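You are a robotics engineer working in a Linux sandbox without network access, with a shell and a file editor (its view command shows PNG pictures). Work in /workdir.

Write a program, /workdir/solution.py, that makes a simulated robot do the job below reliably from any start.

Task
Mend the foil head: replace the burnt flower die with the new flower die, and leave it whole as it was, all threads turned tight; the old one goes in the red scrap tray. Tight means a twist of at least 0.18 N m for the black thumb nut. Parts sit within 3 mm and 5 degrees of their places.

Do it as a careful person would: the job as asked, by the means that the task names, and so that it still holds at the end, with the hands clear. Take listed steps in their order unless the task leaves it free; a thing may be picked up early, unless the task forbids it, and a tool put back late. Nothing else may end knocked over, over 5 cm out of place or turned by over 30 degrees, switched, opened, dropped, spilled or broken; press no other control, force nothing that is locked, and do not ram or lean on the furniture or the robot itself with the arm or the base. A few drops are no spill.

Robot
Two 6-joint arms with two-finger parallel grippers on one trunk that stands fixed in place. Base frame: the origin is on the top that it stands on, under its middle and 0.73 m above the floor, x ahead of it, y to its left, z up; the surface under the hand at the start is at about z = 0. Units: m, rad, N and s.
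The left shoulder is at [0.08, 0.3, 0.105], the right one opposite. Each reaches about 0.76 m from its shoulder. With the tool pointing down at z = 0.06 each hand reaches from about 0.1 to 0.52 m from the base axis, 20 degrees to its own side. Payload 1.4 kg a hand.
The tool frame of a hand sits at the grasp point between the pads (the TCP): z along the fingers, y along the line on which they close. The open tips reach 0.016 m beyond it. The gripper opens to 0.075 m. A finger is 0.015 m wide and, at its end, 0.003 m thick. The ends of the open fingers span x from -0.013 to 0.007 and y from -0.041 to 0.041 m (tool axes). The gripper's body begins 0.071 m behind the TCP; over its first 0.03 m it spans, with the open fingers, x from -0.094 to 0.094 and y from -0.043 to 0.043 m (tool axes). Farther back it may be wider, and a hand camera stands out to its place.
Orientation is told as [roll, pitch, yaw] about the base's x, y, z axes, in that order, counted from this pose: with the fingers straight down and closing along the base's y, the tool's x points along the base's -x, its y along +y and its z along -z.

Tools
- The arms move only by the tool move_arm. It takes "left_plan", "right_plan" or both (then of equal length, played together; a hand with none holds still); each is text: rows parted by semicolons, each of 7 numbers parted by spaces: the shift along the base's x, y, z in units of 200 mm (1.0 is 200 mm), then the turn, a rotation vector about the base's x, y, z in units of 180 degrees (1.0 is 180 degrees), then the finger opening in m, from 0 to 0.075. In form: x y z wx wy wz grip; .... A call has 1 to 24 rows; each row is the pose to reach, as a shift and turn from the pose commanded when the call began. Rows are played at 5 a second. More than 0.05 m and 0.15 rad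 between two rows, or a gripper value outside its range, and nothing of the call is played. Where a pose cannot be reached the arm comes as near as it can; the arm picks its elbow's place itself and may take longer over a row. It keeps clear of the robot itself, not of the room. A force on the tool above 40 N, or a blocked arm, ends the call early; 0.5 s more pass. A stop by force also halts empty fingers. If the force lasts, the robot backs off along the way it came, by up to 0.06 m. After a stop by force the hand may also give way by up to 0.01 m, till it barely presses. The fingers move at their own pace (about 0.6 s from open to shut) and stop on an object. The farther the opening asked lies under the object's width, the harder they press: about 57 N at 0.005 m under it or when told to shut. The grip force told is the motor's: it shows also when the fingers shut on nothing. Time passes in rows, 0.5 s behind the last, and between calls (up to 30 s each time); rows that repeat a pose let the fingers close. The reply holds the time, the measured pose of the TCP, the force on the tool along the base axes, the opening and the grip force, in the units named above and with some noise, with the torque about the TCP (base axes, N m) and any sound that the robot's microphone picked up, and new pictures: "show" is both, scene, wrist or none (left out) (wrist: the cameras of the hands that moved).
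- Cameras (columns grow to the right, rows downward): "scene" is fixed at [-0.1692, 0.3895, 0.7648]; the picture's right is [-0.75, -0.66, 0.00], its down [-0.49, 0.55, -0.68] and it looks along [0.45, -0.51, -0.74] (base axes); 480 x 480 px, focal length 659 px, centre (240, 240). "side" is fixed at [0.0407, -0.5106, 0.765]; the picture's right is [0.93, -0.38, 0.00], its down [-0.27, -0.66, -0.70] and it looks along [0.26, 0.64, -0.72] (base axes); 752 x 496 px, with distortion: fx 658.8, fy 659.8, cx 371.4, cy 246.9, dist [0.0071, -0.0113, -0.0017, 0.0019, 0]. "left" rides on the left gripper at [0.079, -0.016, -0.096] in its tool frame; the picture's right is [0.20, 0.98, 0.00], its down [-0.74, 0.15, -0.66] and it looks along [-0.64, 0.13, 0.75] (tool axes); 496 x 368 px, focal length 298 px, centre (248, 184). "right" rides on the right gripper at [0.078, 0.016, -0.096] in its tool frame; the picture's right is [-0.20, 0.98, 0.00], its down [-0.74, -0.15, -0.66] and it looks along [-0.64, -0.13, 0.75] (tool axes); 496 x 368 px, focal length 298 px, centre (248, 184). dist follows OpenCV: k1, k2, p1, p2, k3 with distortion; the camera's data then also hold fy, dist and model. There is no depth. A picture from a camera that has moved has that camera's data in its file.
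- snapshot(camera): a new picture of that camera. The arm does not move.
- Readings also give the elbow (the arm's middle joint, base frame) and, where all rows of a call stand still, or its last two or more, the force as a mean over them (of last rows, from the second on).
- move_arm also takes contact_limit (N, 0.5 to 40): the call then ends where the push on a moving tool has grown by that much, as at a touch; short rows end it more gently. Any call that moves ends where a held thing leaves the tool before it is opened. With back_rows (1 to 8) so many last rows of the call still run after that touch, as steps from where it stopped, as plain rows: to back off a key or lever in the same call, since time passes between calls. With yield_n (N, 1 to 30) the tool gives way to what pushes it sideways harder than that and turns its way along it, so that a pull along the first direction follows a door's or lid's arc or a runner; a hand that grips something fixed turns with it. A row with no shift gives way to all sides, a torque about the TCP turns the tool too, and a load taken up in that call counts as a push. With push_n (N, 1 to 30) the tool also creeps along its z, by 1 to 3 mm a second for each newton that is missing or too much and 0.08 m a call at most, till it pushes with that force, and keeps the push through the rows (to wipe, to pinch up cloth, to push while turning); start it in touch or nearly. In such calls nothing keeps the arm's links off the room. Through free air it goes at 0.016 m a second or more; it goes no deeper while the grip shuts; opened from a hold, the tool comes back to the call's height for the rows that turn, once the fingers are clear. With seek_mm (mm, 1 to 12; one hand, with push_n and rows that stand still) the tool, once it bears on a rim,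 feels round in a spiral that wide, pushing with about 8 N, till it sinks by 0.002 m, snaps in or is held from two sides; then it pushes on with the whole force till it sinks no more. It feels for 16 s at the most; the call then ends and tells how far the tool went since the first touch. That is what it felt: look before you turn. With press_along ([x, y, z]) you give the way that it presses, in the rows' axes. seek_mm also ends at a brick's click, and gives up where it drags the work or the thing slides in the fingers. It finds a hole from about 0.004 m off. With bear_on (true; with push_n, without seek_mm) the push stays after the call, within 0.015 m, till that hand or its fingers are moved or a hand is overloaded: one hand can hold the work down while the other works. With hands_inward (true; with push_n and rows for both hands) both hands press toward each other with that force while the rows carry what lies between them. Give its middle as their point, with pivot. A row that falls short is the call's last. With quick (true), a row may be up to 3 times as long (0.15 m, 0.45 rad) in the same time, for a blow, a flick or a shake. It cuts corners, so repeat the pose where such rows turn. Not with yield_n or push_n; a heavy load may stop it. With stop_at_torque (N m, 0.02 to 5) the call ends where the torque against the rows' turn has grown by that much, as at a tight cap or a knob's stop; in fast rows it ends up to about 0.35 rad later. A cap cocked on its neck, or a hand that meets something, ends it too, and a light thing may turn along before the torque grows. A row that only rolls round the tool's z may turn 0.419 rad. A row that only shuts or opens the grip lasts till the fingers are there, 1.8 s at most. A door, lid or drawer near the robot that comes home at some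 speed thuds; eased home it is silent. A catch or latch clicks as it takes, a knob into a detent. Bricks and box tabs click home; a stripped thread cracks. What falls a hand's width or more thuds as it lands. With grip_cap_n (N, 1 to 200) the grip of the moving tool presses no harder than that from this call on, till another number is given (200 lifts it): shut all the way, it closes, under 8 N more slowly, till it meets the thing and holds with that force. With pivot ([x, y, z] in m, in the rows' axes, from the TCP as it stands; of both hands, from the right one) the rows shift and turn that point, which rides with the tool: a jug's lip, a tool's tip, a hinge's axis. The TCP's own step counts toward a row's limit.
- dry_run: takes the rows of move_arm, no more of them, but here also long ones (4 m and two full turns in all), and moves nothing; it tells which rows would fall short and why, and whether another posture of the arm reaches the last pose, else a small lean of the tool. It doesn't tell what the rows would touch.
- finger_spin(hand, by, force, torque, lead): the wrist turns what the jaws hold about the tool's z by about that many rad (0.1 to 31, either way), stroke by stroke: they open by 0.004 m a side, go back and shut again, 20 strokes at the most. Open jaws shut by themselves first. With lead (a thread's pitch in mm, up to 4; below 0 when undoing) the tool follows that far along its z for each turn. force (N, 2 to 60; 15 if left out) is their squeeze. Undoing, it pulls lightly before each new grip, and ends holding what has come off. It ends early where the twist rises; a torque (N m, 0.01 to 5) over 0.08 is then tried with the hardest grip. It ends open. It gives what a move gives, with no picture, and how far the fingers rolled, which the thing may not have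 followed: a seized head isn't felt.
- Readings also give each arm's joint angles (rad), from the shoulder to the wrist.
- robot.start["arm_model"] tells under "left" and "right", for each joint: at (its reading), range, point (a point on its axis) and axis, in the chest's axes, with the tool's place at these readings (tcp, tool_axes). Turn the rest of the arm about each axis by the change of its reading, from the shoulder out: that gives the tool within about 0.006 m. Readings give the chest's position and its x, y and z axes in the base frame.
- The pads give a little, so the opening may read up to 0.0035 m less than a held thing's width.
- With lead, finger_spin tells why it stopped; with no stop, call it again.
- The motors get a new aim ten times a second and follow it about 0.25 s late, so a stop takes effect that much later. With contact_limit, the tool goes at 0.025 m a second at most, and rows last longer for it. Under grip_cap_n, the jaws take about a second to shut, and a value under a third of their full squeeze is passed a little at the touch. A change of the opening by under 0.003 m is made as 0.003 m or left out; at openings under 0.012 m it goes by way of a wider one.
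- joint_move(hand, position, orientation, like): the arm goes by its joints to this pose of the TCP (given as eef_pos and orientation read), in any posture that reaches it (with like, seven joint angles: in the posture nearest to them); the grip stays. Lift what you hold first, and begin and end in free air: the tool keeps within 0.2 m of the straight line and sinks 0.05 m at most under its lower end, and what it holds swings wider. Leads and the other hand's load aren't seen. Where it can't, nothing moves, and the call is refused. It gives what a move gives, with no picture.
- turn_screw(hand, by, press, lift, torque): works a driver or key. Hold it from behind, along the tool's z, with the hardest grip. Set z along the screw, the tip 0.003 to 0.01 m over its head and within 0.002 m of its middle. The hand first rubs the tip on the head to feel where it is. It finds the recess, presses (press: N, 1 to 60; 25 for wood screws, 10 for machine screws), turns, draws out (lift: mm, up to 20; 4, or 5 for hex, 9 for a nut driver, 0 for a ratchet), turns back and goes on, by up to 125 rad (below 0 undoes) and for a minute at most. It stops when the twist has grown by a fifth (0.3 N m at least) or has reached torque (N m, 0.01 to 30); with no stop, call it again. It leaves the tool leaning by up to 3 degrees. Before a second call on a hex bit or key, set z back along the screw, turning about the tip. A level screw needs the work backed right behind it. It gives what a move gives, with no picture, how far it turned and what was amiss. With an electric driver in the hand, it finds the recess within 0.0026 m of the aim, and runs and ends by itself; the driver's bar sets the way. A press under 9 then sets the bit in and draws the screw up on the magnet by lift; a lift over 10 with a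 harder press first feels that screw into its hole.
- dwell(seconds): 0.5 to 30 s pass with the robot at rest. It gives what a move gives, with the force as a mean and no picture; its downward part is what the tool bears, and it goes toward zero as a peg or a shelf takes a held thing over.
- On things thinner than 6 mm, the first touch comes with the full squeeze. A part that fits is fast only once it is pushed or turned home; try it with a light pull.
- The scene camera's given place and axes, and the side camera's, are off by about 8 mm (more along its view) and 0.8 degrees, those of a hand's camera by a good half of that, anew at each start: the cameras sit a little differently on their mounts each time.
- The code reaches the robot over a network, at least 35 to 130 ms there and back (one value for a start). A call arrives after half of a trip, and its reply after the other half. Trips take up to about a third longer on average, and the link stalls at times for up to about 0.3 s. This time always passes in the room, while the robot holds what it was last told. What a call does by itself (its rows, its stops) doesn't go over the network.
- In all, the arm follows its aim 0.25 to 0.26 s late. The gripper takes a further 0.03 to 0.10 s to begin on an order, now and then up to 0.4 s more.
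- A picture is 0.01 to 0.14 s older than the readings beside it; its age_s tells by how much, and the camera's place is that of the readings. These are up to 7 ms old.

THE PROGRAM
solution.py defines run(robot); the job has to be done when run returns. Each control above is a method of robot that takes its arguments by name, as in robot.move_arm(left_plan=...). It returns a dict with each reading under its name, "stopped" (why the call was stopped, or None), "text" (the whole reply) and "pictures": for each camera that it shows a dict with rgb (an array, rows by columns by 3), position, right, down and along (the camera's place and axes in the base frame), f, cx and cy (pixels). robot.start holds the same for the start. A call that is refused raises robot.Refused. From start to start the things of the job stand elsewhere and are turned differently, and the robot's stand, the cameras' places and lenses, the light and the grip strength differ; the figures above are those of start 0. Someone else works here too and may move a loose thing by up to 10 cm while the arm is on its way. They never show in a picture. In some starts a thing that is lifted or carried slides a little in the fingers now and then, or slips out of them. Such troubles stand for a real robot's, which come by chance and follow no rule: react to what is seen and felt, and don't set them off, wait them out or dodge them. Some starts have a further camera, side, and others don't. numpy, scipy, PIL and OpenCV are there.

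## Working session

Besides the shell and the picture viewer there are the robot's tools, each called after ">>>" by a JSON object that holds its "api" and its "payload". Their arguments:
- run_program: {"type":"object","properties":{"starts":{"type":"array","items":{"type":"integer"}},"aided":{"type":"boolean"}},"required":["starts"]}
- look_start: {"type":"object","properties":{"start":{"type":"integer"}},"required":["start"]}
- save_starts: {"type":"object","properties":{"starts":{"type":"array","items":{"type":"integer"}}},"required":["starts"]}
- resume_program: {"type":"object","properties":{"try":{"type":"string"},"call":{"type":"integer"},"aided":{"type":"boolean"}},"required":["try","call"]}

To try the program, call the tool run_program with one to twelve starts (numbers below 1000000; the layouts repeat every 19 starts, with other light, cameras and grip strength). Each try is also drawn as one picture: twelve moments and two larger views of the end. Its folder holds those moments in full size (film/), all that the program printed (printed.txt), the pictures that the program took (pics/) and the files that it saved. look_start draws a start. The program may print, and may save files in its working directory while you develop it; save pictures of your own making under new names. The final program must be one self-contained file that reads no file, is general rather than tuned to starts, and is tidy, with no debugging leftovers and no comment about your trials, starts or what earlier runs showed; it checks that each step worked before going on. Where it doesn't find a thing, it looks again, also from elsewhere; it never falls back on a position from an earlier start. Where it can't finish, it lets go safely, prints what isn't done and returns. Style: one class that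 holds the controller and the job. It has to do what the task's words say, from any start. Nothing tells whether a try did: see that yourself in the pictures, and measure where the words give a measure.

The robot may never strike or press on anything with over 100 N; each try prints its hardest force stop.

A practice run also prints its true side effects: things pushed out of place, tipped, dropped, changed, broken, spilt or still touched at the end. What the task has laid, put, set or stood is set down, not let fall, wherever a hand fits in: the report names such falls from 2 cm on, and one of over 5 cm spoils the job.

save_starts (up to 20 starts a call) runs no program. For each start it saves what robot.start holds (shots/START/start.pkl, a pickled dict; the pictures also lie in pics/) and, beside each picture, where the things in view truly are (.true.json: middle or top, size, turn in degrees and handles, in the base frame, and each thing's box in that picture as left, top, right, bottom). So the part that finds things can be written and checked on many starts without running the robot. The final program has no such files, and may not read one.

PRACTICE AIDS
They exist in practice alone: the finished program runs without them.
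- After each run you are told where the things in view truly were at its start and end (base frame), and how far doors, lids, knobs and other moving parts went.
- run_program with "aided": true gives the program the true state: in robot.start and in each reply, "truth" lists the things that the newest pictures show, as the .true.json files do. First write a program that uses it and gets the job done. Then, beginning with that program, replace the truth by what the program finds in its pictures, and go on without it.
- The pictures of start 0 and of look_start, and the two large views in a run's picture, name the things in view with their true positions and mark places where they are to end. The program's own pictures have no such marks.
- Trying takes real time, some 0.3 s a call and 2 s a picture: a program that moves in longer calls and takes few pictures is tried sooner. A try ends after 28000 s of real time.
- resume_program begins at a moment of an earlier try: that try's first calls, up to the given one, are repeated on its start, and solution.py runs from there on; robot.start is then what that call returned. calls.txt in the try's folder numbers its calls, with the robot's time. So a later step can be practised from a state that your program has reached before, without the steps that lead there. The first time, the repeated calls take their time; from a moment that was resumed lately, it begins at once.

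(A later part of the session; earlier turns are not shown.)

```bash
cd /workdir; cat src/e_job.py src/f_see.py
```

```text
# ---------------------------------------------------------------- the controller and the job

OPEN, NUT_OPENING = 0.075, 0.045
REACH, MOST_ROLL, MOST_LEAN = 0.42, 1.95, 0.66              # m from the shoulder; rad of the tool
TRAVEL_HEIGHT, LOOK_HEIGHT = 0.085, 0.15
HOLD_DOUBT = np.r_[np.array([3, 0.7, 2]) * MM, np.radians([0.7, 4, 0.7])]
END_GRIP = 0.062                                            # m from its middle at which the guide is turned over
STROKE = 1.42                                               # rad of roll to either side in turning a nut
TWIST_AIM, TWIST_LEAST = 0.38, 0.27                         # N m; the job asks for 0.18
FAIR = 0.38                                                 # least score of a fit that is believed
SURE = 0.55                                                 # score, over three pictures, that ends a search
TRIES = 7


class FoilHeadMender:
    """Drives the two arms, keeps track of where things are, and does the job step by step.

    The readings differ from the hands' true poses by some millimetres and degrees. Each arm therefore learns its
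    own error from what its camera sees, and all poses here are true ("believed") ones unless named command or read.
    A step that goes wrong raises RuntimeError and is then taken up again from wherever its part has got to.
    """

    def __init__(self, robot):
        self.robot, self.reading = robot, robot.start
        self.fixed_cameras = [name for name in robot.start["pictures"] if name not in SIDE]
        self.arms = {hand: Record(chain=make_chain(robot.start, hand), command=self.read_pose(hand), grip=OPEN,
                                  trim=np.zeros(6), bare_trim=np.zeros(6), rests=0, mount=None, nominal=None,
                                  sightings=[], fitted=None, held=None, hold=None) for hand in SIDE}
        self.head = self.thing("foil head", BASE, ["grey"])
        self.tray = self.thing("scrap tray", TRAY, ["red"])
        self.new_die = self.thing("new die", DIE, ["gold"], (0, 0, 16))
        self.old_die = self.thing("burnt die", DIE, ["dark", "grey"], (0, 0, 16))
        self.frame = self.thing("die frame", FRAME, ["grey", "dark"], (0, 0, 24))
        self.guide = self.thing("foil guide", GUIDE, ["grey"], (0, 0, 34))
        self.nuts = [self.thing("thumb nut", NUT, ["grey", "dark"], (x, 0, 44)) for x in (-STUD_X, STUD_X)]
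        self.stack = [self.old_die, self.frame, self.guide, *self.nuts]
        self.parts = [self.new_die, *self.stack]
        self.leeway, self.mishaps, self.chance = None, 0, np.random.default_rng(0)

    @staticmethod
    def thing(name, sort, its_colours, seat=(0, 0, 0)):
        """A thing is "loose", on the "head", in a "hand", in the "tray" or "lost"; spot is the place kept for it."""
        return Record(name=name, kind=sort, colours=its_colours, seat=frame(place=np.array(seat) * MM),
                      pose=None, where="lost", spot=None, gripped=None, tried={}, flipped=False)

    # ---- readings

    def call(self, control, **arguments):
        try:
            reply = getattr(self.robot, control)(**arguments)
        except self.robot.Refused as refusal:
            raise RuntimeError(f"the robot refused {control}: {refusal}") from refusal
        if "left_eef_pos" in reply:
            self.reading = reply
        return reply

    def read_pose(self, hand):
        axes = Rotation.from_euler("xyz", self.reading[hand + "_orientation"]).as_matrix() @ FINGERS_DOWN
        return frame(axes, self.reading[hand + "_eef_pos"])

    def gap(self, hand):
        return self.reading[hand + "_finger_gap"]

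    # ---- each arm's error, as a Gaussian process over its poses

    def error_terms(self, hand, read):
        jacobian = solve(self.arms[hand].chain, read).jacobian
        mount = np.kron(np.diag([0.001, 0.005]), read[:3, :3])
        basis = np.hstack([jacobian * JOINT_DOUBT, mount, np.eye(6)[:, :3] * (0.012, 0.012, 0.002)])
        return Record(mean=jacobian @ SAG, basis=basis, place=np.r_[read[:3, 3], 0.057 * read[:3, :3].ravel()] / 0.07)

    def error(self, hand, read):
        here, fitted = self.error_terms(hand, read), self.arms[hand].fitted
        if fitted is None:
            return here.mean
        closeness = np.exp(-0.5 * norm(fitted.places - here.place, axis=1) ** 2)
        return here.mean + here.basis @ fitted.gains + LOCAL_ERROR @ (closeness @ fitted.weights)

    def learn(self, view, found, true, doubt):
        """A thing that is known to be at true, within doubt, was found elsewhere: the difference is the arm's."""
        arm, seen = self.arms[view.hand], self.error_terms(view.hand, view.read)
        lever = np.eye(6)
        lever[:3, 3:] = np.cross(np.eye(3), found.pose[:3, 3] - view.tool[:3, 3])
        unsure = 4 * inv(found.information + np.diag(spread(20, 20, 5, 5) ** -2)) + np.diag(doubt ** 2)
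        seen.doubt = lever @ unsure @ lever.T + np.diag(spread(0.5, 0.4, 0.15, 0.15) ** 2)
        seen.miss = offset(true @ inv(found.pose) @ view.tool, view.read) - seen.mean
        arm.sightings = arm.sightings[-79:] + [seen]
        basis, places = np.vstack([s.basis for s in arm.sightings]), np.array([s.place for s in arm.sightings])
        closeness = np.exp(-0.5 * norm(places[:, None] - places, axis=-1) ** 2)
        table = basis @ basis.T + np.kron(closeness, LOCAL_ERROR) + block_diag(*(s.doubt for s in arm.sightings))
        weights = np.linalg.solve(table, np.concatenate([s.miss for s in arm.sightings]))
        arm.fitted = Record(places=places, gains=basis.T @ weights, weights=weights.reshape(-1, 6))

    def believed(self, hand, read=None):
        read = self.read_pose(hand) if read is None else read
        return nudge(read, self.error(hand, read))

    def command_for(self, hand, pose):
        """The command that takes the hand to a pose, leaning where the joints end, with the arm's posture there."""
        command = nudge(pose, -self.error(hand, nudge(pose, -self.error(hand, pose))))
        posture = solve(self.arms[hand].chain, command)
        return (command if posture.lean < 0.002 and posture.short < 0.5 * MM else posture.tool), posture

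    # ---- moving

    def plan(self, hand, commands):
        arm = self.arms[hand]
        rows = [np.r_[offset(command, arm.command) / ROW_UNITS, arm.grip] for command in commands]
        return {hand + "_plan": ";".join(" ".join(f"{value:.5f}" for value in row) for row in rows)}

    def play(self, hand, commands, **options):
        """Play commanded poses as rows; False if the robot ended them early."""
        arm = self.arms[hand]
        rows = [arm.command]
        for command in commands:
            start, step = rows[-1], offset(command, rows[-1])
            count = int(max(norm(step[:3]) / 0.048, norm(step[3:]) / 0.147)) + 1
            rows += [nudge(start, step * (i + 1) / count) for i in range(count)]
        for first in range(1, len(rows), 24):
            batch = rows[first:first + 24]
            reply = self.call("move_arm", **self.plan(hand, batch), **options)
            early = bool(reply["stopped"]) or "out of reach" in reply["text"]
            if "out of reach" in reply["text"]:
                arm.trim = arm.bare_trim = np.zeros(6)
            arm.command = nudge(self.read_pose(hand), -arm.trim) if early else batch[-1]
            if arm.held and self.gap(hand) < min(0.6 * arm.held.kind.width, arm.held.kind.width - 6 * MM):
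                raise RuntimeError(f"the {self.part_with(hand, 'lost').name} slipped out of the fingers")
            if early:
                return False
        return True

    def follow(self, hand, poses, **options):
        """Go through the poses, each joint commanded ahead by what friction holds it back."""
        joints, lead, commands = solve(self.arms[hand].chain, self.read_pose(hand)).joints, 0, []
        for pose in poses:
            command, posture = self.command_for(hand, pose)
            lead = np.clip(lead + 5 * (posture.joints - joints), -DEAD_BAND, DEAD_BAND)
            joints = posture.joints
            commands.append(nudge(command, posture.jacobian @ lead))
        return self.play(hand, commands + [commands[-1], command], **options)

    def shoulder(self, hand):
        return self.arms[hand].chain.points[0, :2]

    def radius(self, hand, pose):
        return norm(pose[:2, 3] - self.shoulder(hand))

    def bearing(self, hand, pose):
        return np.arctan2(*(pose[:2, 3] - self.shoulder(hand))[::-1])

    def roll_of(self, hand, pose):
        return wrap(yaw_of(pose) - self.bearing(hand, pose))

    def track(self, hand, start, end, pace=0.025):
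        """Poses from start to end that keep off the shoulder and turn the way round that the wrist can."""
        yaw = self.bearing(hand, end) + self.roll_of(hand, end) - self.bearing(hand, start) - self.roll_of(hand, start)
        rest = offset(spun(end, -yaw), start)
        count = int(max(norm(rest[:3]) / pace, (abs(yaw) + norm(rest[3:])) / 0.135)) + 1
        poses = [spun(nudge(start, rest * share), yaw * share) for share in np.arange(1, count + 1) / count]
        least = min(self.radius(hand, start), self.radius(hand, end), 0.2)
        for pose in poses:
            pose[:2, 3] += (pose[:2, 3] - self.shoulder(hand)) * max(0, least / self.radius(hand, pose) - 1)
        return poses

    def move(self, hand, pose, pace=0.012):
        return self.follow(hand, self.track(hand, self.believed(hand), pose, pace))

    def shake(self, hand, poses, first=1.1, last=1.1):
        """Go through the poses while all joints swing by about their dead band, which takes the friction out."""
        commands, step = [], shiver(self.command_for(hand, poses[0])[1].jacobian)
        for i, (pose, size) in enumerate(zip(poses, np.linspace(first, last, len(poses)))):
            command = self.command_for(hand, pose)[0]
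            commands += [nudge(command, step * size * (-1) ** i)] * 2
        return self.play(hand, commands + [command])

    def settle(self, hand, pose, within=1.2 * MM):
        """Come to rest at a pose in free air. Where the hand then rests shows how far its load pulls it off."""
        arm = self.arms[hand]
        for _ in range(4):
            free = self.shake(hand, [pose] * 11, 1.9, 0.4)
            miss = offset(self.read_pose(hand), arm.command)
            if not free or norm(miss[:3]) > 9 * MM:
                raise RuntimeError(f"something is in the way of the {hand} hand")
            arm.rests += 1
            self.retrim(hand, np.clip(arm.trim - miss / min(arm.rests, 3), -spread(8, 14, 2, 2), spread(8, 14, 2, 2)))
            self.note("settle", hand, miss * MD)
            if norm(miss * (1, 1, 0.7, 0.05, 0.05, 0.06)) < within:
                return

    def retrim(self, hand, trim):
        """Set the step by which the robot's own command is kept off ours, to make up for the arm's sag."""
        arm = self.arms[hand]
        arm.command, arm.trim = nudge(arm.command, arm.trim - trim), trim

    def set_grip(self, hand, opening):
        arm = self.arms[hand]
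        if arm.grip != opening:
            arm.grip = opening
            self.play(hand, [arm.command] * 2)

    # ---- keeping clear of things

    def placed(self, skip=None):
        """The things that lie in known places."""
        return [thing for thing in (self.head, self.tray, *self.parts)
                if thing is not skip and thing.where not in ("hand", "lost")]

    def ground(self, points, margin, skip=None):
        """The height of the known things under these points, each grown sideways by margin."""
        height = np.zeros(points.shape[:-1])
        for thing in self.placed(skip):
            height = np.maximum(height, heights(thing.kind, thing.pose, points, margin))
        return height

    def clearance(self, points, margin, skip=None):
        return (points[:, 2] - self.ground(points, margin, skip)).min()

    def crowding(self, points):
        """How far these points reach in among things that are not the job's, which lean away from the robot."""
        nearer = points - np.outer(points[:, 2], (0.45, 0, 0))
        return max(0, 0.02 - np.maximum(self.leeway[cell_of(points)], self.leeway[cell_of(nearer)]).min())

    def travel(self, hand, goal):
        """Go to a pose over all that is in the way; a held part stays low, so that it would not fall far."""
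        arm, start = self.arms[hand], self.believed(hand)
        body = gripper_points(self.gap(hand))
        if arm.held:
            body = np.vstack([body, apply(arm.hold, arm.held.kind.hull)])
        route = [start] + self.track(hand, start, goal, 0.015)
        level = np.array([pose[2, 3] - self.clearance(apply(pose, body), 0.012) + 0.015 for pose in route])
        if not arm.held and apart(start, goal) > 0.04:
            level = np.maximum(level, TRAVEL_HEIGHT)
        level[1:-1] = np.maximum.reduce([level[:-2], level[1:-1], level[2:]])
        level[[0, -1]] = np.maximum(level[[0, -1]], (start[2, 3], goal[2, 3]))
        level = np.minimum(np.maximum.accumulate(level), np.maximum.accumulate(level[::-1])[::-1])
        if apart(start, goal) < 0.006 and norm(offset(goal, start)[3:]) < 0.12:
            level = np.minimum(level, max(start[2, 3], goal[2, 3]))
        poses = [start]
        for pose, before, z in zip(route + [goal], np.r_[start[2, 3], level], np.r_[level, goal[2, 3]]):
            corner = at_height(pose, before) if z < before else at_height(poses[-1], z)
            for stop in (corner, at_height(pose, z)):
                if abs(stop - poses[-1]).max() > 1e-4:
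                    poses += self.track(hand, poses[-1], stop, 0.02)
        self.follow(hand, poses[1:] or [goal])
        self.note("travel", hand, goal[:3, 3] / MM, "top", level.max() / MM, "miss", offset(goal, self.believed(hand)) * MD)
        if norm(offset(goal, self.believed(hand))[:3]) > 0.022:
            raise RuntimeError(f"the {hand} hand did not get to where it was sent")

    def reaches(self, hand, pose):
        """Whether the arm can come down to this pose, as its geometry and, near its body, the robot itself tell."""
        command, posture = self.command_for(hand, pose)
        if posture.short > MM or posture.lean > 0.06 or abs(self.roll_of(hand, pose)) > MOST_ROLL:
            return False
        wrist = pose @ frame(place=(0, 0, -0.2))
        if min(self.radius(hand, pose), self.radius(hand, wrist), norm(pose[:2, 3]), norm(wrist[:2, 3])) > 0.21:
            return True
        above = at_height(command, TRAVEL_HEIGHT)
        way = self.track(hand, at_height(self.read_pose(hand), TRAVEL_HEIGHT), above)[::-5][::-1] + [command]
        text = self.call("dry_run", **self.plan(hand, way))["text"]
        self.note("dry", hand, len(way), text[:160])
        short = re.search(r"fall short: row ([\d, ]+)", text)
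        return not short or max(map(int, re.findall(r"\d+", short[1]))) < len(way) - 1

    @staticmethod
    def rest_pose(hand, yaw=0.0):
        return pointing_down((0.25, SIDE[hand] * 0.33, LOOK_HEIGHT), yaw)
< truncated lines 267-330 >
...d)
            way[0] = max(way[0], 0.3 * abs(way[1]))
            for radius in np.linspace(np.clip(norm(way), 0.2, 0.36), 0.2, 6):
                tool = pointing_down((*(self.shoulder(hand) + way * radius / norm(way)), 0.12), yaw)
                if not self.crowding(apply(tool, gripper_points(OPEN))):
                    break
            self.travel(hand, tool)
            yield self.look(hand)

    def model_of(self, thing, without=None):
        if thing is not self.head:
            return thing.kind.model
        parts = [part for part in self.parts if part.where == "head" and part is not without]
        return join(BASE.model, *(moved(part.kind.model, *(inv(thing.pose) @ part.pose)[:3, 3] / MM) for part in parts))

    def find_things(self):
        """Find the head, the tray and the new die, and where the table is bare."""
        views = list(self.sweep())
        whole = join(BASE.model, *(moved(part.kind.model, *part.seat[:3, 3] / MM) for part in self.stack))
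        fits = self.agreeing(views, self.head, whole)
        self.head.where = "loose"
        for part in self.stack:
            part.pose, part.where = self.seat_of(part), "head"
        for view, found in ((found.view, found) for found in fits if found.view.hand):
            found = polish(view, whole, found, spread(20, 20, 5, 5))
            self.note("first", view.hand, found.match, found.count)
            if found.match > 0.55 and found.count > 400:
                self.learn(view, found, self.turned_like(self.head.pose, found.pose, 2), spread(1, 1, 0.5, 0.3))
        for view in views:
            if view.hand:
                self.place_view(view)
        for thing in (self.tray, self.new_die):
            self.agreeing(views, thing, thing.kind.model)
            thing.where = "loose"
        wood = [cv2.erode(from_above(view, colours(view)["wood"]), np.ones((5, 5))) for view in views]
        clear = (np.max(wood, axis=0) > 0.5) | (self.ground(TABLE, 0.035) > 0)
        clear = cv2.morphologyEx(clear.astype(np.uint8), cv2.MORPH_CLOSE, np.ones((3, 3)))
        self.leeway = CELL * (distance_transform_edt(clear) - distance_transform_edt(1 - clear))

    def work_place(self, thing=None):
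        """The cells within reach of a hand, without those on which other things stand."""
        within = np.min([norm(TABLE[..., :2] - self.shoulder(hand), axis=-1) for hand in SIDE], axis=0) < REACH + 0.09
        return within & (self.ground(TABLE, 0, thing) < 5 * MM)

    def agreeing(self, views, thing, model):
        """Put a thing where the most pictures agree that it is, and give their fits."""
        fits = [best_of(detect(view, thing, model, self.work_place(thing))) for view in views]
        fits = [found for found in fits if found.score > FAIR]
        groups = [[other for other in fits if apart(other.pose, found.pose) < 0.05 and other.score > found.score - 0.2
                   and abs(wrap(yaw_of(other.pose) - yaw_of(found.pose), 2 * np.pi / thing.kind.turns)) < 0.2]
                  for found in fits]
        self.note("found", thing.name, [(f.view.hand, round(f.score, 2), (f.pose[:3, 3] / MM).round().tolist()) for f in fits])
        if not groups:
            raise RuntimeError(f"the {thing.name} is nowhere to be seen")
        group = max(groups, key=lambda members: sum(found.score ** 3 for found in members))
        poses = [self.turned_like(found.pose, group[0].pose, thing.kind.turns) for found in group]
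        x, y, *_, yaw = np.median([offset(pose, poses[0]) for pose in poses], axis=0)
        thing.pose = flat((*(poses[0][:2, 3] + (x, y)), 0), yaw_of(poses[0]) + yaw)
        return group

    @staticmethod
    def turned_like(pose, other, turns):
        """Of the poses that look the same, the one that is nearest to the other."""
        poses = [pose @ flat((0, 0, 0), 2 * np.pi * i / turns) for i in range(turns)]
        return min(poses, key=lambda same: norm(offset(same, other)[3:]))

    def align(self, view, least=FAIR, wide=False):
        """Correct the arm and the view by how the picture shows the head; False if it does not show it well."""
        model, pose = self.model_of(self.head), self.head.pose
        found = fit(view, model, pose, spread(4, 4, 1.5, 1.5), view.held)
        if wide and found.match < 0.66:
            doubt = spread(20, 20, 5, 5)
            wider = polish(view, model, search(view, model, scatter(pose, spread(0, 7, 2.3, 3), 40), 60, doubt), doubt)
            found = wider if wider.match > found.match + 0.03 else found
        self.note("head", view.hand, found.match, found.count, offset(pose @ inv(found.pose) @ view.tool, view.tool) * MD)
        self.show(view, [(model, found.pose)] + view.held)
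        if found.match < least or found.count < 150:
            return False
        self.learn(view, found, pose, np.zeros(6))
        view.pose, view.tool = (pose @ inv(found.pose) @ place for place in (view.pose, view.tool))
        return True

    def sight_head(self, hand, least=FAIR):
        view = self.look(hand)
        return view if self.align(view, least, wide=not view.held) else None

    def others(self, view, thing):
        """What may hide a thing in this picture."""
        return view.held + [(other.kind.model, other.pose) for other in self.placed(thing)]

    def single_out(self, view, thing):
        """Take the edges of the known things out of a picture, so that they are not mistaken for this thing's."""
        self.align(view, 0.5)
        for other in self.placed(thing):
            explain(view, other.kind.model, other.pose, self.others(view, other))

    def sight_thing(self, hand, thing):
        """Find a loose thing near where it is thought to be; if it is not there, it counts as lost."""
        view, model, level = self.look(hand), thing.kind.model, 4 * MM * (thing.where == "tray")
        if view.held:
            cover(view, apply(view.held[0][1], self.arms[hand].held.kind.hull))
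        if self.lies_flat(thing.pose, level):
            guesses, reach, doubt = scatter(thing.pose, spread(0, 3, 1, 3), 16), 30, spread(10, 4, 1.5, 5)
        else:
            self.single_out(view, thing)
            guesses, reach, doubt = scatter(thing.pose, spread(0, 3, 4, 4), 50), 16, spread(6, 4, 6, 6)
        found = graded(view, thing, model, search(view, model, guesses, reach, doubt, self.others(view, thing)))
        self.note("part", thing.name, found.match, found.score, found.count, offset(found.pose, thing.pose) * MD)
        self.show(view, [(model, found.pose)])
        if found.score < FAIR:
            thing.where = "lost"
            raise RuntimeError(f"the {thing.name} is not where it was")
        if self.lies_flat(thing.pose, level) and self.lies_flat(found.pose, level) and thing is not self.tray:
            self.learn(view, found, flat((*found.pose[:2, 3], level), yaw_of(found.pose)), spread(50, 1, 1, 30))
        thing.pose = self.levelled(self.believed(hand, view.read) @ inv(view.tool) @ found.pose, level)

    @staticmethod
    def lies_flat(pose, level=0.0):
        return tilt_of(pose) < 0.09 and abs(pose[2, 3] - level) < 0.009

    def levelled(self, pose, level=0.0):
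        return flat((*pose[:2, 3], level), yaw_of(pose)) if self.lies_flat(pose, level) else pose

    def sight_hold(self, hand):
        """Measure how the held part sits in the fingers; False if it cannot be made out."""
        arm, view = self.arms[hand], self.look(hand)
        view.pose, model = arm.mount, arm.held.kind.model
        found = fit(view, model, arm.hold, HOLD_DOUBT)
        if found.match < 0.68:
            wider = search(view, model, scatter(arm.hold, HOLD_DOUBT * 2.5, 80), 12, HOLD_DOUBT * 3)
            found = wider if wider.match > found.match + 0.05 else found
        self.note("hold", arm.held.name, found.match, found.count, offset(found.pose, arm.hold) * MD, found.pose[:3, 3] / MM)
        self.show(view, [(model, found.pose)])
        if found.match > FAIR:
            arm.hold = found.pose
        return found.match > FAIR

    def on_seat(self, view, part):
        """Fits of a part on its studs or in its pocket, at any height."""
        seat, model = self.seat_of(part), part.kind.model
        fits = [fit(view, model, at_height(seat, z), spread(2, 3, 2, 1), self.others(view, part))
                for z in np.arange(seat[2, 3], self.entry_of(part), 2.5 * MM)]
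        return [graded(view, part, model, found) for found in fits if self.is_on_seat(part, found.pose)]

    def is_on_seat(self, part, pose):
        seat = self.seat_of(part)
        return (apart(pose, seat) < 3.5 * MM and tilt_of(pose) < 0.12 and pose[2, 3] < self.entry_of(part) - 2 * MM
                and (part.kind is NUT or abs(wrap(yaw_of(pose) - yaw_of(seat), 2 * np.pi / part.kind.turns)) < 0.05))

    # ---- looking for what is lost

    def fallen_on_things(self, part, near):
        """Poses in which a part that dropped near here may rest on other things or lean against them."""
        sort, poses = part.kind, []
        for draw in self.chance.normal(size=(2500, 4)) * self.chance.choice((0.25, 1), (2500, 1)):
            pose = flat((*(near[:2, 3] + 0.03 * draw[:2]), 0), yaw_of(near) + draw[2] * (9 if sort.falls else 0.35))
            if self.ground(apply(pose, sort.hull), 0, part).any():
                if sort.falls and self.chance.random() < 0.7:
                    pose = toppled(sort, pose, self.chance.choice(sort.falls))
                    poses.append(raised(pose, -self.clearance(apply(pose, sort.model.points), 0, part)))
                else:
                    poses.append(tipped(sort, pose, lambda points: self.ground(points, 0, part)))
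        return poses

    def candidates(self, view, thing, near, span):
        """Fits of a lost thing on the table within span of a place."""
        wanted = self.work_place(thing) & (self.leeway > -0.01) & (norm(TABLE[..., :2] - near[:2, 3], axis=-1) < span)
        return [found for tilt in (0, *thing.kind.falls)
                for found in detect(view, thing, thing.kind.model, wanted, self.others(view, thing), tilt)
                if found.score > FAIR and self.possible(thing, found.pose)]

    def possible(self, thing, pose):
        """Whether a thing can rest at this pose: on something, where nothing else stood, and off its look-alikes."""
        points = apply(pose, thing.kind.model.points)
        return (self.leeway[cell_of(points.mean(0))] > -0.005 and self.clearance(points, 3 * MM, thing) < 7 * MM
                and points[:, 2].min() > -7 * MM
                and not any(other.kind is thing.kind and apart(pose, other.pose) < 0.02 for other in self.placed(thing)))

    def weighed(self, thing, pose, views):
        """How well these pictures bear out that a thing is at this pose."""
        model, size = thing.kind.model, len(thing.kind.model.points)
        fits = [graded(view, thing, model, search(view, model, [pose], 6, spread(3, 3, 3, 3), self.others(view, thing)))
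                for view in views]
        steps = [offset(found.pose, pose) for found in fits if found.score > FAIR and found.count > 0.15 * size]
        return Record(pose=nudge(pose, np.mean(steps or [np.zeros(6)], axis=0)), witnesses=len(steps), fits=fits,
                      score=sum((found.score - 0.3) * (found.count / size) ** 0.7 for found in fits))

    def examine(self, thing, near, views):
        """The pose of a lost thing that best explains these pictures of a place."""
        model, fits = thing.kind.model, []
        for view in views:
            self.single_out(view, thing)
        guesses = self.fallen_on_things(thing, near) if thing is not self.tray else []
        for view in views:
            fits += self.candidates(view, thing, near, 0.2)
            if apart(near, self.seat_of(thing)) < 0.05:
                fits += self.on_seat(view, thing)
            for some in filter(None, (guesses[0::3], guesses[1::3], guesses[2::3])):
                found = search(view, model, some, 10, spread(8, 8, 10, 8), self.others(view, thing), tries=6)
                fits.append(polish(view, model, found, spread(8, 8, 10, 8), self.others(view, thing)))
        poses = [found.pose for found in fits if found.match > FAIR and self.possible(thing, found.pose)]
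        best = best_of(self.weighed(thing, pose, views) for pose in poses)
        if best.score > 0:
            best = best_of([best, self.weighed(thing, best.pose, views)])
            self.note("examined", thing.name, len(guesses), len(poses), best.score, best.witnesses, best.pose[:3, 3] / MM, np.degrees(tilt_of(best.pose)))
        self.show(views[0], [(model, best.pose)] if best.score > 0 else [])
        self.show(views[1], [(model, best.pose)] if best.score > 0 else [])
        self.show(views[2], [(model, best.pose)] if best.score > 0 else [])
        return best

    def hints(self, thing):
        """Where to look for a lost thing: at its last place, and then wherever some picture shows the like of it."""
        yield thing.pose
        fits = [found for view in self.sweep() for found in self.candidates(view, thing, thing.pose, 0.5)]
        backing = [sum(other.score ** 3 for other in fits if apart(other.pose, found.pose) < 0.035) for found in fits]
        self.note("hints", [(round(b, 2), (f.pose[:2, 3] / MM).round().tolist()) for b, f in zip(backing, fits)])
        yield from (fits[i].pose for i in np.argsort(backing)[::-1])

    def locate(self, thing):
        """Find a lost thing. The first find that is beyond doubt is taken, else the best on which two pictures agree."""
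        thing.where, visited, finds = "lost", [], []
        for place in self.hints(thing):
            while len(visited) < 8 and all(apart(place, pose) > 0.03 for pose in visited):
                visited.append(place)
                found = self.examine(thing, place, list(self.views_round(place)))
                if found.score > 0.2:
                    place = found.pose
                    finds += [found] * (found.witnesses > 1)
                    if found.score > SURE:
                        break
            if best_of(finds).score > SURE:
                break
        if best_of(finds).score < 0.3:
            raise RuntimeError(f"the {thing.name} is nowhere to be seen")
        pose = best_of(finds).pose if thing.kind.falls else self.turned_like(best_of(finds).pose, thing.pose, 2)
        seated = self.is_on_seat(thing, pose)
        thing.pose = at_height(self.seat_of(thing), pose[2, 3]) if seated else self.levelled(pose)
        thing.where = "head" if seated else "loose"
        if thing is self.guide:
            ridges = [fit(found.view, RIDGES, found.pose, spread(0.3, 0.3, 0.3, 0.3), widths=(1.5, 1))
                      for found in best_of(finds).fits]
            thing.flipped = sum((found.match - 0.3) * found.count for found in ridges) < 0
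            self.note("ridges", [round(found.match, 2) for found in ridges])
        self.tell(thing)
```

```bash
cd /workdir; sed -n 262,280p src/e_job.py; sed -n 1,55p src/f_see.py
```

```text
        return not short or max(map(int, re.findall(r"\d+", short[1]))) < len(way) - 1

    @staticmethod
    def rest_pose(hand, yaw=0.0):
        return pointing_down((0.25, SIDE[hand] * 0.33, LOOK_HEIGHT), yaw)

    def park(self, hand):
        if norm(offset(self.believed(hand), self.rest_pose(hand)) * (1, 1, 1, 0.1, 0.1, 0.1)) > 0.03:
            self.travel(hand, self.rest_pose(hand))

    def use(self, hand):
        """Get the other arm out of this one's way."""
        self.park(next(other for other in SIDE if other != hand))
        return hand

    def nearest_hand(self, pose):
        return min(SIDE, key=lambda hand: self.radius(hand, pose))

    # ---- seeing

    def calibrate_camera(self, hand):
        """Find where the hand's camera truly sits from how it sees the fingers."""
        arm = self.arms[hand]
        for yaw in (0, -0.8, 0.8):
            self.move(hand, self.rest_pose(hand, yaw), 0.025)
            picture = self.call("snapshot", camera=hand)["pictures"][hand]
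            arm.nominal = inv(self.read_pose(hand)) @ camera_pose(picture)
            model = fingers(self.gap(hand), arm.nominal[:3, 3])
            guesses = scatter(np.eye(4), spread(5, 5, 0, 0), 80)
            found = search(make_view(picture, arm.nominal), model, guesses, 30, spread(5, 5, 0.3, 0.3))
            arm.mount = inv(found.pose) @ arm.nominal
            self.note("mount", hand, found.match, offset(arm.mount, arm.nominal)[:3] / MM)
            if found.match > 0.75:
                return
        raise RuntimeError(f"the {hand} camera does not show its fingers")

    def look(self, camera):
        picture = self.call("snapshot", camera=camera)["pictures"][camera]
        view = make_view(picture, camera_pose(picture))
        if camera in SIDE:
            arm = self.arms[camera]
            view.hand, view.read = camera, view.pose @ inv(arm.nominal)
            self.place_view(view)
            view.held = [(arm.held.kind.model, view.tool @ arm.hold)] if arm.held else []
            for hull in gripper_hulls(self.gap(camera)):
                cover(view, apply(view.tool, hull))
        return view

    def place_view(self, view):
        view.tool = self.believed(view.hand, view.read)
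        view.pose = view.tool @ self.arms[view.hand].mount

    def sweep(self):
        """Pictures of the whole work place, first from the fixed cameras and then from both hands."""
        for hand in SIDE:
            self.park(hand)
        yield from map(self.look, self.fixed_cameras)
        for hand, side in SIDE.items():
            for y, yaw in ((0.33, 1.4), (0.33, 0), (0.33, -1.4), (0.13, -1.55), (0.13, -0.3)):
                self.travel(self.use(hand), pointing_down((0.25, side * y, LOOK_HEIGHT), side * yaw))
                yield self.look(hand)

    def views_round(self, pose):
        """Pictures of a place from the nearest hand, turned to several sides."""
        hand = self.use(self.nearest_hand(pose))
        self.set_grip(hand, OPEN)
        for roll in (0, 1.2, -1.2) if self.radius(hand, pose) > 0.19 else (0.9, 1.7, -1.4):
            yaw = self.bearing(hand, pose) + roll
            way = pose[:2, 3] - 0.03 * np.array([np.cos(yaw), np.sin(yaw)]) - self.shoulder(hand)
            way[0] = max(way[0], 0.3 * abs(way[1]))
            for radius in np.linspace(np.clip(norm(way), 0.2, 0.36), 0.2, 6):
                tool = pointing_down((*(self.shoulder(hand) + way * radius / norm(way)), 0.12), yaw)
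                if not self.crowding(apply(tool, gripper_points(OPEN))):
```

```bash
cd /workdir; sed -n 1,250p src/g_hand.py
```

```text
    # ---- gripping and setting down

    @staticmethod
    def opening_for(part):
        return NUT_OPENING if part.kind is NUT and part.where == "head" else min(OPEN, part.kind.width + 0.03)

    def room_for(self, tool, gaps, skip=None):
        """How far the gripper at this pose and these gaps would reach into known things, and in among the others."""
        body = apply(tool, np.vstack([gripper_points(gap) for gap in np.ravel(gaps)]))
        return max(0, -self.clearance(body, 2.5 * MM, skip)), self.crowding(body)

    def grasp_for(self, hand, part):
        """Open the fingers for a part and give the tool pose to grip it from, leaning towards its axis."""
        sort, seated, options = part.kind, part.where == "head", []
        openings = (self.opening_for(part), 2 * sort.half[1] + 0.01)
        failed = [grasp for mishaps, grasp in part.tried.items() if mishaps < self.mishaps]
        for i, lean, tight in itertools.product(range(sort.turns), np.linspace(-MOST_LEAN, MOST_LEAN, 5), (0, 1)):
            across, axis = part.pose[:3, :3] @ turn(UP * 2 * np.pi * i / sort.turns)[:, 1], part.pose[:3, 2]
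            if abs(across[2]) > (0.75 if sort.falls else 0.45):
                continue
            down = (across * across[2] - UP) / np.sqrt(1 - across[2] ** 2)
            pitch = np.arctan2(np.cross(axis, down) @ across, -axis @ down)
            along = turn(across * lean) @ down
            place = apply(part.pose, UP * sort.waist) - along * (sort.grip - sort.waist)
            grasp = frame(np.c_[np.cross(across, along), across, along], place)
            lift, crowding = self.room_for(grasp, np.linspace(openings[tight], sort.width, 1 if seated else 3), part)
            cost = (abs(self.roll_of(hand, grasp)) + 4 * abs(across[2]) + 300 * lift + 30 * crowding + 0.8 * tight
                    + 4 * (abs(lean) if abs(pitch) < 0.5 else abs(wrap(pitch - lean)))
                    + (sort.turns == 2 and part.gripped not in (None, i))
                    + 3 * sum(norm(offset(grasp, other)[3:]) < 0.25 for other in failed))
            if crowding < 0.04 and lift < (9 if sort.falls else 6) * MM:
                options.append((cost, len(options), i, openings[tight], raised(grasp, lift)))
        for _, _, i, opening, grasp in sorted(options):
            if self.reaches(hand, grasp):
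                if seated:
                    part.gripped = i
                elif not self.lies_flat(part.pose):
                    part.tried[self.mishaps] = grasp
                self.set_grip(hand, opening)
                return grasp
        if not seated:
            part.where = "lost"
            self.drag_out(hand, part)
        raise RuntimeError(f"the {part.name} lay where the {hand} hand could not grip it")

    @staticmethod
    def drag_starts(part, way):
        """Poses of the shut fingers behind a small part, or in a plate's window at its lower side."""
        sort, pose = part.kind, part.pose
        if sort.falls:
            behind = apply(pose, UP * sort.height / 2) - way * (sort.width / 2 + 0.013)
            return [pointing_down((*behind[:2], 0.022), np.arctan2(way[1], way[0]) + i * np.pi / 2) for i in range(4)]
        low = -np.clip(5 * pose[2, 1], -1, 1) * (sort.window - 7 * MM)
        return [pointing_down((*apply(pose, (side * (0.013 - sort.window), low, 0))[:2], 0.018),
                              yaw_of(pose) + (side < 0) * np.pi) for side in (1, -1)]

    def drag_out(self, hand, part):
        """Push or draw a part that cannot be gripped out into the open."""
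        hull, options = apply(part.pose, part.kind.hull), []
        for angle, far in itertools.product(yaw_of(part.pose) + np.arange(16) * np.pi / 8, (0.05, 0.09, 0.13)):
            way = np.array([np.cos(angle), np.sin(angle), 0])
            path = [way * length for length in np.linspace(0, far, 7)]
            blocked = [np.mean(self.ground(hull + step, 0, part) > hull[:, 2] + 5 * MM) for step in path]
            cost = (10 * (max(blocked) - blocked[0]) + 30 * self.crowding(hull + path[-1]) + 3 * far
                    + 3 * np.mean(self.ground(hull + path[-1], 0.022, part) > 0))
            for start in self.drag_starts(part, way):
                tools = [frame(start[:3, :3], start[:3, 3] + step) for step in path[::2]]
                lift, crowding = np.max([self.room_for(tool, 0, part) for tool in tools], axis=0)
                if lift < max(8 * MM, hull[:, 2].mean() - 5 * MM) and crowding < 0.035:
                    options.append((cost + 30 * (lift + crowding) + 0.1 * abs(self.roll_of(hand, start)), len(options),
                                    raised(tools[0], lift), raised(tools[-1], lift)))
        for _, _, start, end in sorted(options)[:60]:
            if self.reaches(hand, start) and self.reaches(hand, end):
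                self.note("DRAG", part.name, start[:3, 3] / MM, end[:3, 3] / MM)
                self.set_grip(hand, 0.0)
                self.travel(hand, raised(start, 0.06))
                self.settle(hand, raised(start, 0.05), 2 * MM)
                self.shake(hand, [raised(start, z) for z in np.linspace(0.045, 0, 11)])
                self.shake(hand, self.track(hand, start, end, 4 * MM), 0.7, 0.7)
                part.pose = nudge(part.pose, 0.8 * offset(end, start))
                return

    def close_on(self, hand, part):
        """Shut the fingers, which turns and shifts the part to lie square between them."""
        hold = inv(self.believed(hand)) @ part.pose
        self.set_grip(hand, 0.0)
        self.note("closed", part.name, self.gap(hand) / MM)
        by_flange = part.kind is DIE and tilt_of(part.pose) > 0.3
        widths = (part.kind.width, 2 * DIE.half[1]) if by_flange else (part.kind.width,)
        if not any(-4 * MM < self.gap(hand) - width < 1.7 * MM for width in widths):
            if part.where != "head" or self.gap(hand) < part.kind.width:
                part.where = "lost"
            raise RuntimeError(f"the fingers missed the {part.name}")
        turns = part.kind.turns
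        across = max((hold[:3, :3] @ turn(UP * 2 * np.pi * i / turns)[:, 1] for i in range(turns)), key=lambda way: way[1])
        axes = Rotation.align_vectors([(0, 1, 0)], [across])[0].as_matrix() @ hold[:3, :3]
        waist = apply(hold, UP * part.kind.waist) * (1, 0, 1)
        self.arms[hand].hold = frame(axes, waist - axes[:, 2] * part.kind.waist)

    def take(self, hand, part):
        arm = self.arms[hand]
        arm.held, arm.rests, arm.bare_trim, part.where, part.tried = part, 0, arm.trim, "hand", {}
        self.retrim(hand, arm.trim + np.r_[UP * part.kind.sag, 0, 0, 0])

    def part_with(self, hand, where):
        """Note that the held part is no longer carried, and give it."""
        arm = self.arms[hand]
        part, arm.held, arm.rests = arm.held, None, 2
        part.pose, part.where = self.believed(hand) @ arm.hold, where
        self.retrim(hand, arm.bare_trim)
        return part

    def let_go(self, hand, where):
        """Open the fingers, at first by little, so that the part comes to rest between them."""
        part = self.part_with(hand, where)
        self.play(hand, [self.read_pose(hand)])
        for opening in self.gap(hand) + np.array([0.006, 0.022]):
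            self.set_grip(hand, min(OPEN, opening))
        return part

    def held_pose(self, hand):
        return self.believed(hand) @ self.arms[hand].hold

    def slant(self, hand):
        """The angle between the held part's axis and the fingers."""
        return tilt_of(frame(FINGERS_DOWN) @ self.arms[hand].hold)

    def pick_up(self, hand, part, off_middle=0.0):
        for lift in (0.055, 0.025):
            self.travel(hand, raised(self.grasp_for(hand, part), lift))
            self.sight_thing(hand, part)
        grasp = self.grasp_for(hand, part) @ frame(place=(off_middle, 0, 0))
        self.travel(hand, raised(grasp, 0.022))
        if self.gap(hand) < 2 * part.kind.half[1] + 0.013:
            self.settle(hand, raised(grasp, 0.022))
        self.move(hand, raised(grasp, 5 * MM))
        self.settle(hand, raised(grasp, 3.5 * MM), 2 * MM)
        before = part.pose
        self.sight_thing(hand, part)
        grasp[:2, 3] += part.pose[:2, 3] - before[:2, 3]
        self.shake(hand, [raised(grasp, z * MM) for z in (2, 1, 0, -1, -1)], 1.3, 0.8)
        self.note("grasp", offset(self.believed(hand), grasp) * MD)
        self.close_on(hand, part)
        self.take(hand, part)

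    def tool_for(self, hand, pose):
        """The easiest tool pose that puts the held part at this pose, or at one that looks the same."""
        arm = self.arms[hand]
        turns = arm.held.kind.turns
        tools = [spun(pose, 2 * np.pi * i / turns) @ inv(arm.hold) for i in range(turns)]
        return min(enumerate(tools), key=lambda item: abs(self.roll_of(hand, item[1])) + (turns == 2) * item[0])[1]

    def tool_to_stand(self, hand, pose):
        """The tool pose that stands the held part at this pose."""
        arm, options = self.arms[hand], []
        if self.slant(hand) > 0.3:
            return self.tool_to_right(hand, pose)[1]
        for i in range(arm.held.kind.turns):
            tool = spun(pose, 2 * np.pi * i / arm.held.kind.turns) @ inv(arm.hold)
            options.append((abs(self.roll_of(hand, tool)) + np.dot(self.room_for(tool, self.opening_for(arm.held)), (100, 30)), i, tool))
        return next((tool for _, _, tool in sorted(options) if self.reaches(hand, tool)), min(options)[2])

    def tool_to_right(self, hand, pose):
        """For a part that sits askew in the fingers: how cramped this place is, and the tool pose to put it there.

        The hand leans so that the part stands, or where it cannot lean that far, so that it lies on its side."""
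        arm, options = self.arms[hand], []
        sort, slant = arm.held.kind, np.arctan2(arm.hold[0, 2], -arm.hold[2, 2])
        lean = slant - np.sign(slant) * 1.65 * (abs(slant) > MOST_LEAN + sort.tipping)
        for roll in (1.2, -1.2):
            level = pointing_down(pose[:3, 3], self.bearing(hand, pose) + roll)
            tools = [level @ frame(turn((0, angle, 0))) for angle in np.clip((lean, -lean), -MOST_LEAN, MOST_LEAN)]
            tools = [raised(tool, pose[2, 3] - apply(tool @ arm.hold, sort.model.points)[:, 2].min()) for tool in tools]
            cramped = np.sum([self.room_for(raised(tool, 3 * MM), self.opening_for(arm.held)) for tool in tools])
            options.append((cramped + MM * (roll * self.roll_of(hand, self.believed(hand)) < 0), tools[0]))
        return min(options, key=lambda option: option[0])

    def set_down(self, hand, pose, where="loose"):
        """Lower the held part until it is borne, let go, and see that it stands there."""
        self.travel(hand, raised(self.tool_to_stand(hand, pose), 0.013))
        self.sight_hold(hand)
        tool = self.tool_to_stand(hand, pose)
        self.travel(hand, raised(tool, 0.013))
        for steps in ((9, 6, 4, 2, 0, -2, -4, -6), (-7, -9, -11, -13)):
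            self.shake(hand, [raised(tool, z * MM) for z in steps], 1.3, 0.8)
            above = self.believed(hand)[2, 3] - tool[2, 3]
            if above < 2.5 * MM:
                break
        self.note("down", offset(self.believed(hand), tool) * MD)
        if above > 9 * MM:
            self.leeway = np.minimum(self.leeway, norm(TABLE[..., :2] - pose[:2, 3], axis=-1))
            raise RuntimeError(f"something is in the way of the {self.arms[hand].held.name}")
        askew, part = self.slant(hand) > 0.3, self.let_go(hand, where)
        part.pose = flat((*part.pose[:2, 3], pose[2, 3]), yaw_of(part.pose))
        self.move(hand, raised(self.believed(hand), 0.05))
        if askew:
            self.locate(part)
        else:
            self.sight_thing(hand, part)

    def free_spot(self, part, hands, misfit=lambda spot: 0):
        """The nearest bare place that these hands reach, if need be one with little room or with some misfit."""
        sort, spots, choices = part.kind, [], []
        turned = np.radians([0, 30, -30, 60, -60, 90] if sort.turns == 2 else [0])
        for x, y, angle in itertools.product(np.arange(0.1, 0.42, 0.01), np.arange(-0.5, 0.5, 0.02), turned):
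            spot = flat((x, y, 0), yaw_of(self.head.pose) + angle)
            radii = [self.radius(hand, spot) for hand in hands]
            if norm((x, y)) > 0.15 and 0.19 < min(radii) and max(radii) < REACH + 0.025:
                cramped = max(0, 0.1 - self.leeway[cell_of(spot[:3, 3])]) + 3 * max(0, max(radii) - REACH + 0.01)
                spots.append((apart(spot, part.pose) + 0.03 * abs(angle) + 8 * cramped, len(spots), spot))
        kept = [other for other in self.parts if other.spot is not None and other is not part]
        room = np.array([0.008, 0.022]) + sort.half if sort.turns == 2 else np.full(2, sort.width / 2 + 0.022)
        area = sort.hull[sort.hull[:, 2] == 0] * (*(room / sort.half), 0)
        for margin, (_, _, spot) in itertools.product((0.012, 0.002), sorted(spots)):
            points = apply(spot, np.vstack([area, area / 2]))
            if (self.leeway[cell_of(points)].min() > margin and not self.ground(points, margin, part).any()
                    and not any(heights(other.kind, other.spot, points, margin + 0.004).any() for other in kept)):
                choices.append((misfit(spot), len(choices), spot))
                if choices[-1][0] < MM:
                    break
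        if not choices:
            raise RuntimeError(f"there is no room to lay the {part.name} down")
        return min(choices)[2]

    def lay_down(self, hand, *other_hands):
        """Put the held part on the table, where the other hand too reaches it if that is asked."""
        def misfit(spot):
            if self.slant(hand) > 0.3:
                hemmed_in = max(0, 0.22 - norm(spot[:2, 3]), abs(self.radius(hand, spot) - 0.29) - 0.06)
                return self.tool_to_right(hand, spot)[0] + hemmed_in / 4
            return part.flipped and not self.suits_turning(hand, spot)

        part = self.arms[hand].held
        part.pose, part.spot = self.held_pose(hand), None
        self.set_down(hand, self.free_spot(part, [hand, *other_hands], misfit))

    def hand_between(self, start, goal):
        """The hand that reaches both places, if there is one."""
        hands = sorted(SIDE, key=lambda hand: self.radius(hand, goal))
        return next((hand for hand in hands if self.radius(hand, goal) < max(REACH, self.radius(hands[0], goal) + MM)
                     and self.radius(hand, start) < REACH + 0.01), None)

    def grip(self, hand, part):
        if part.where == "head":
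            self.take_off(self.use(hand), part)
        else:
            self.pick_up(self.use(hand), part)
            self.move(hand, raised(self.believed(hand), 0.016))
        self.sight_hold(hand)
        return hand
```

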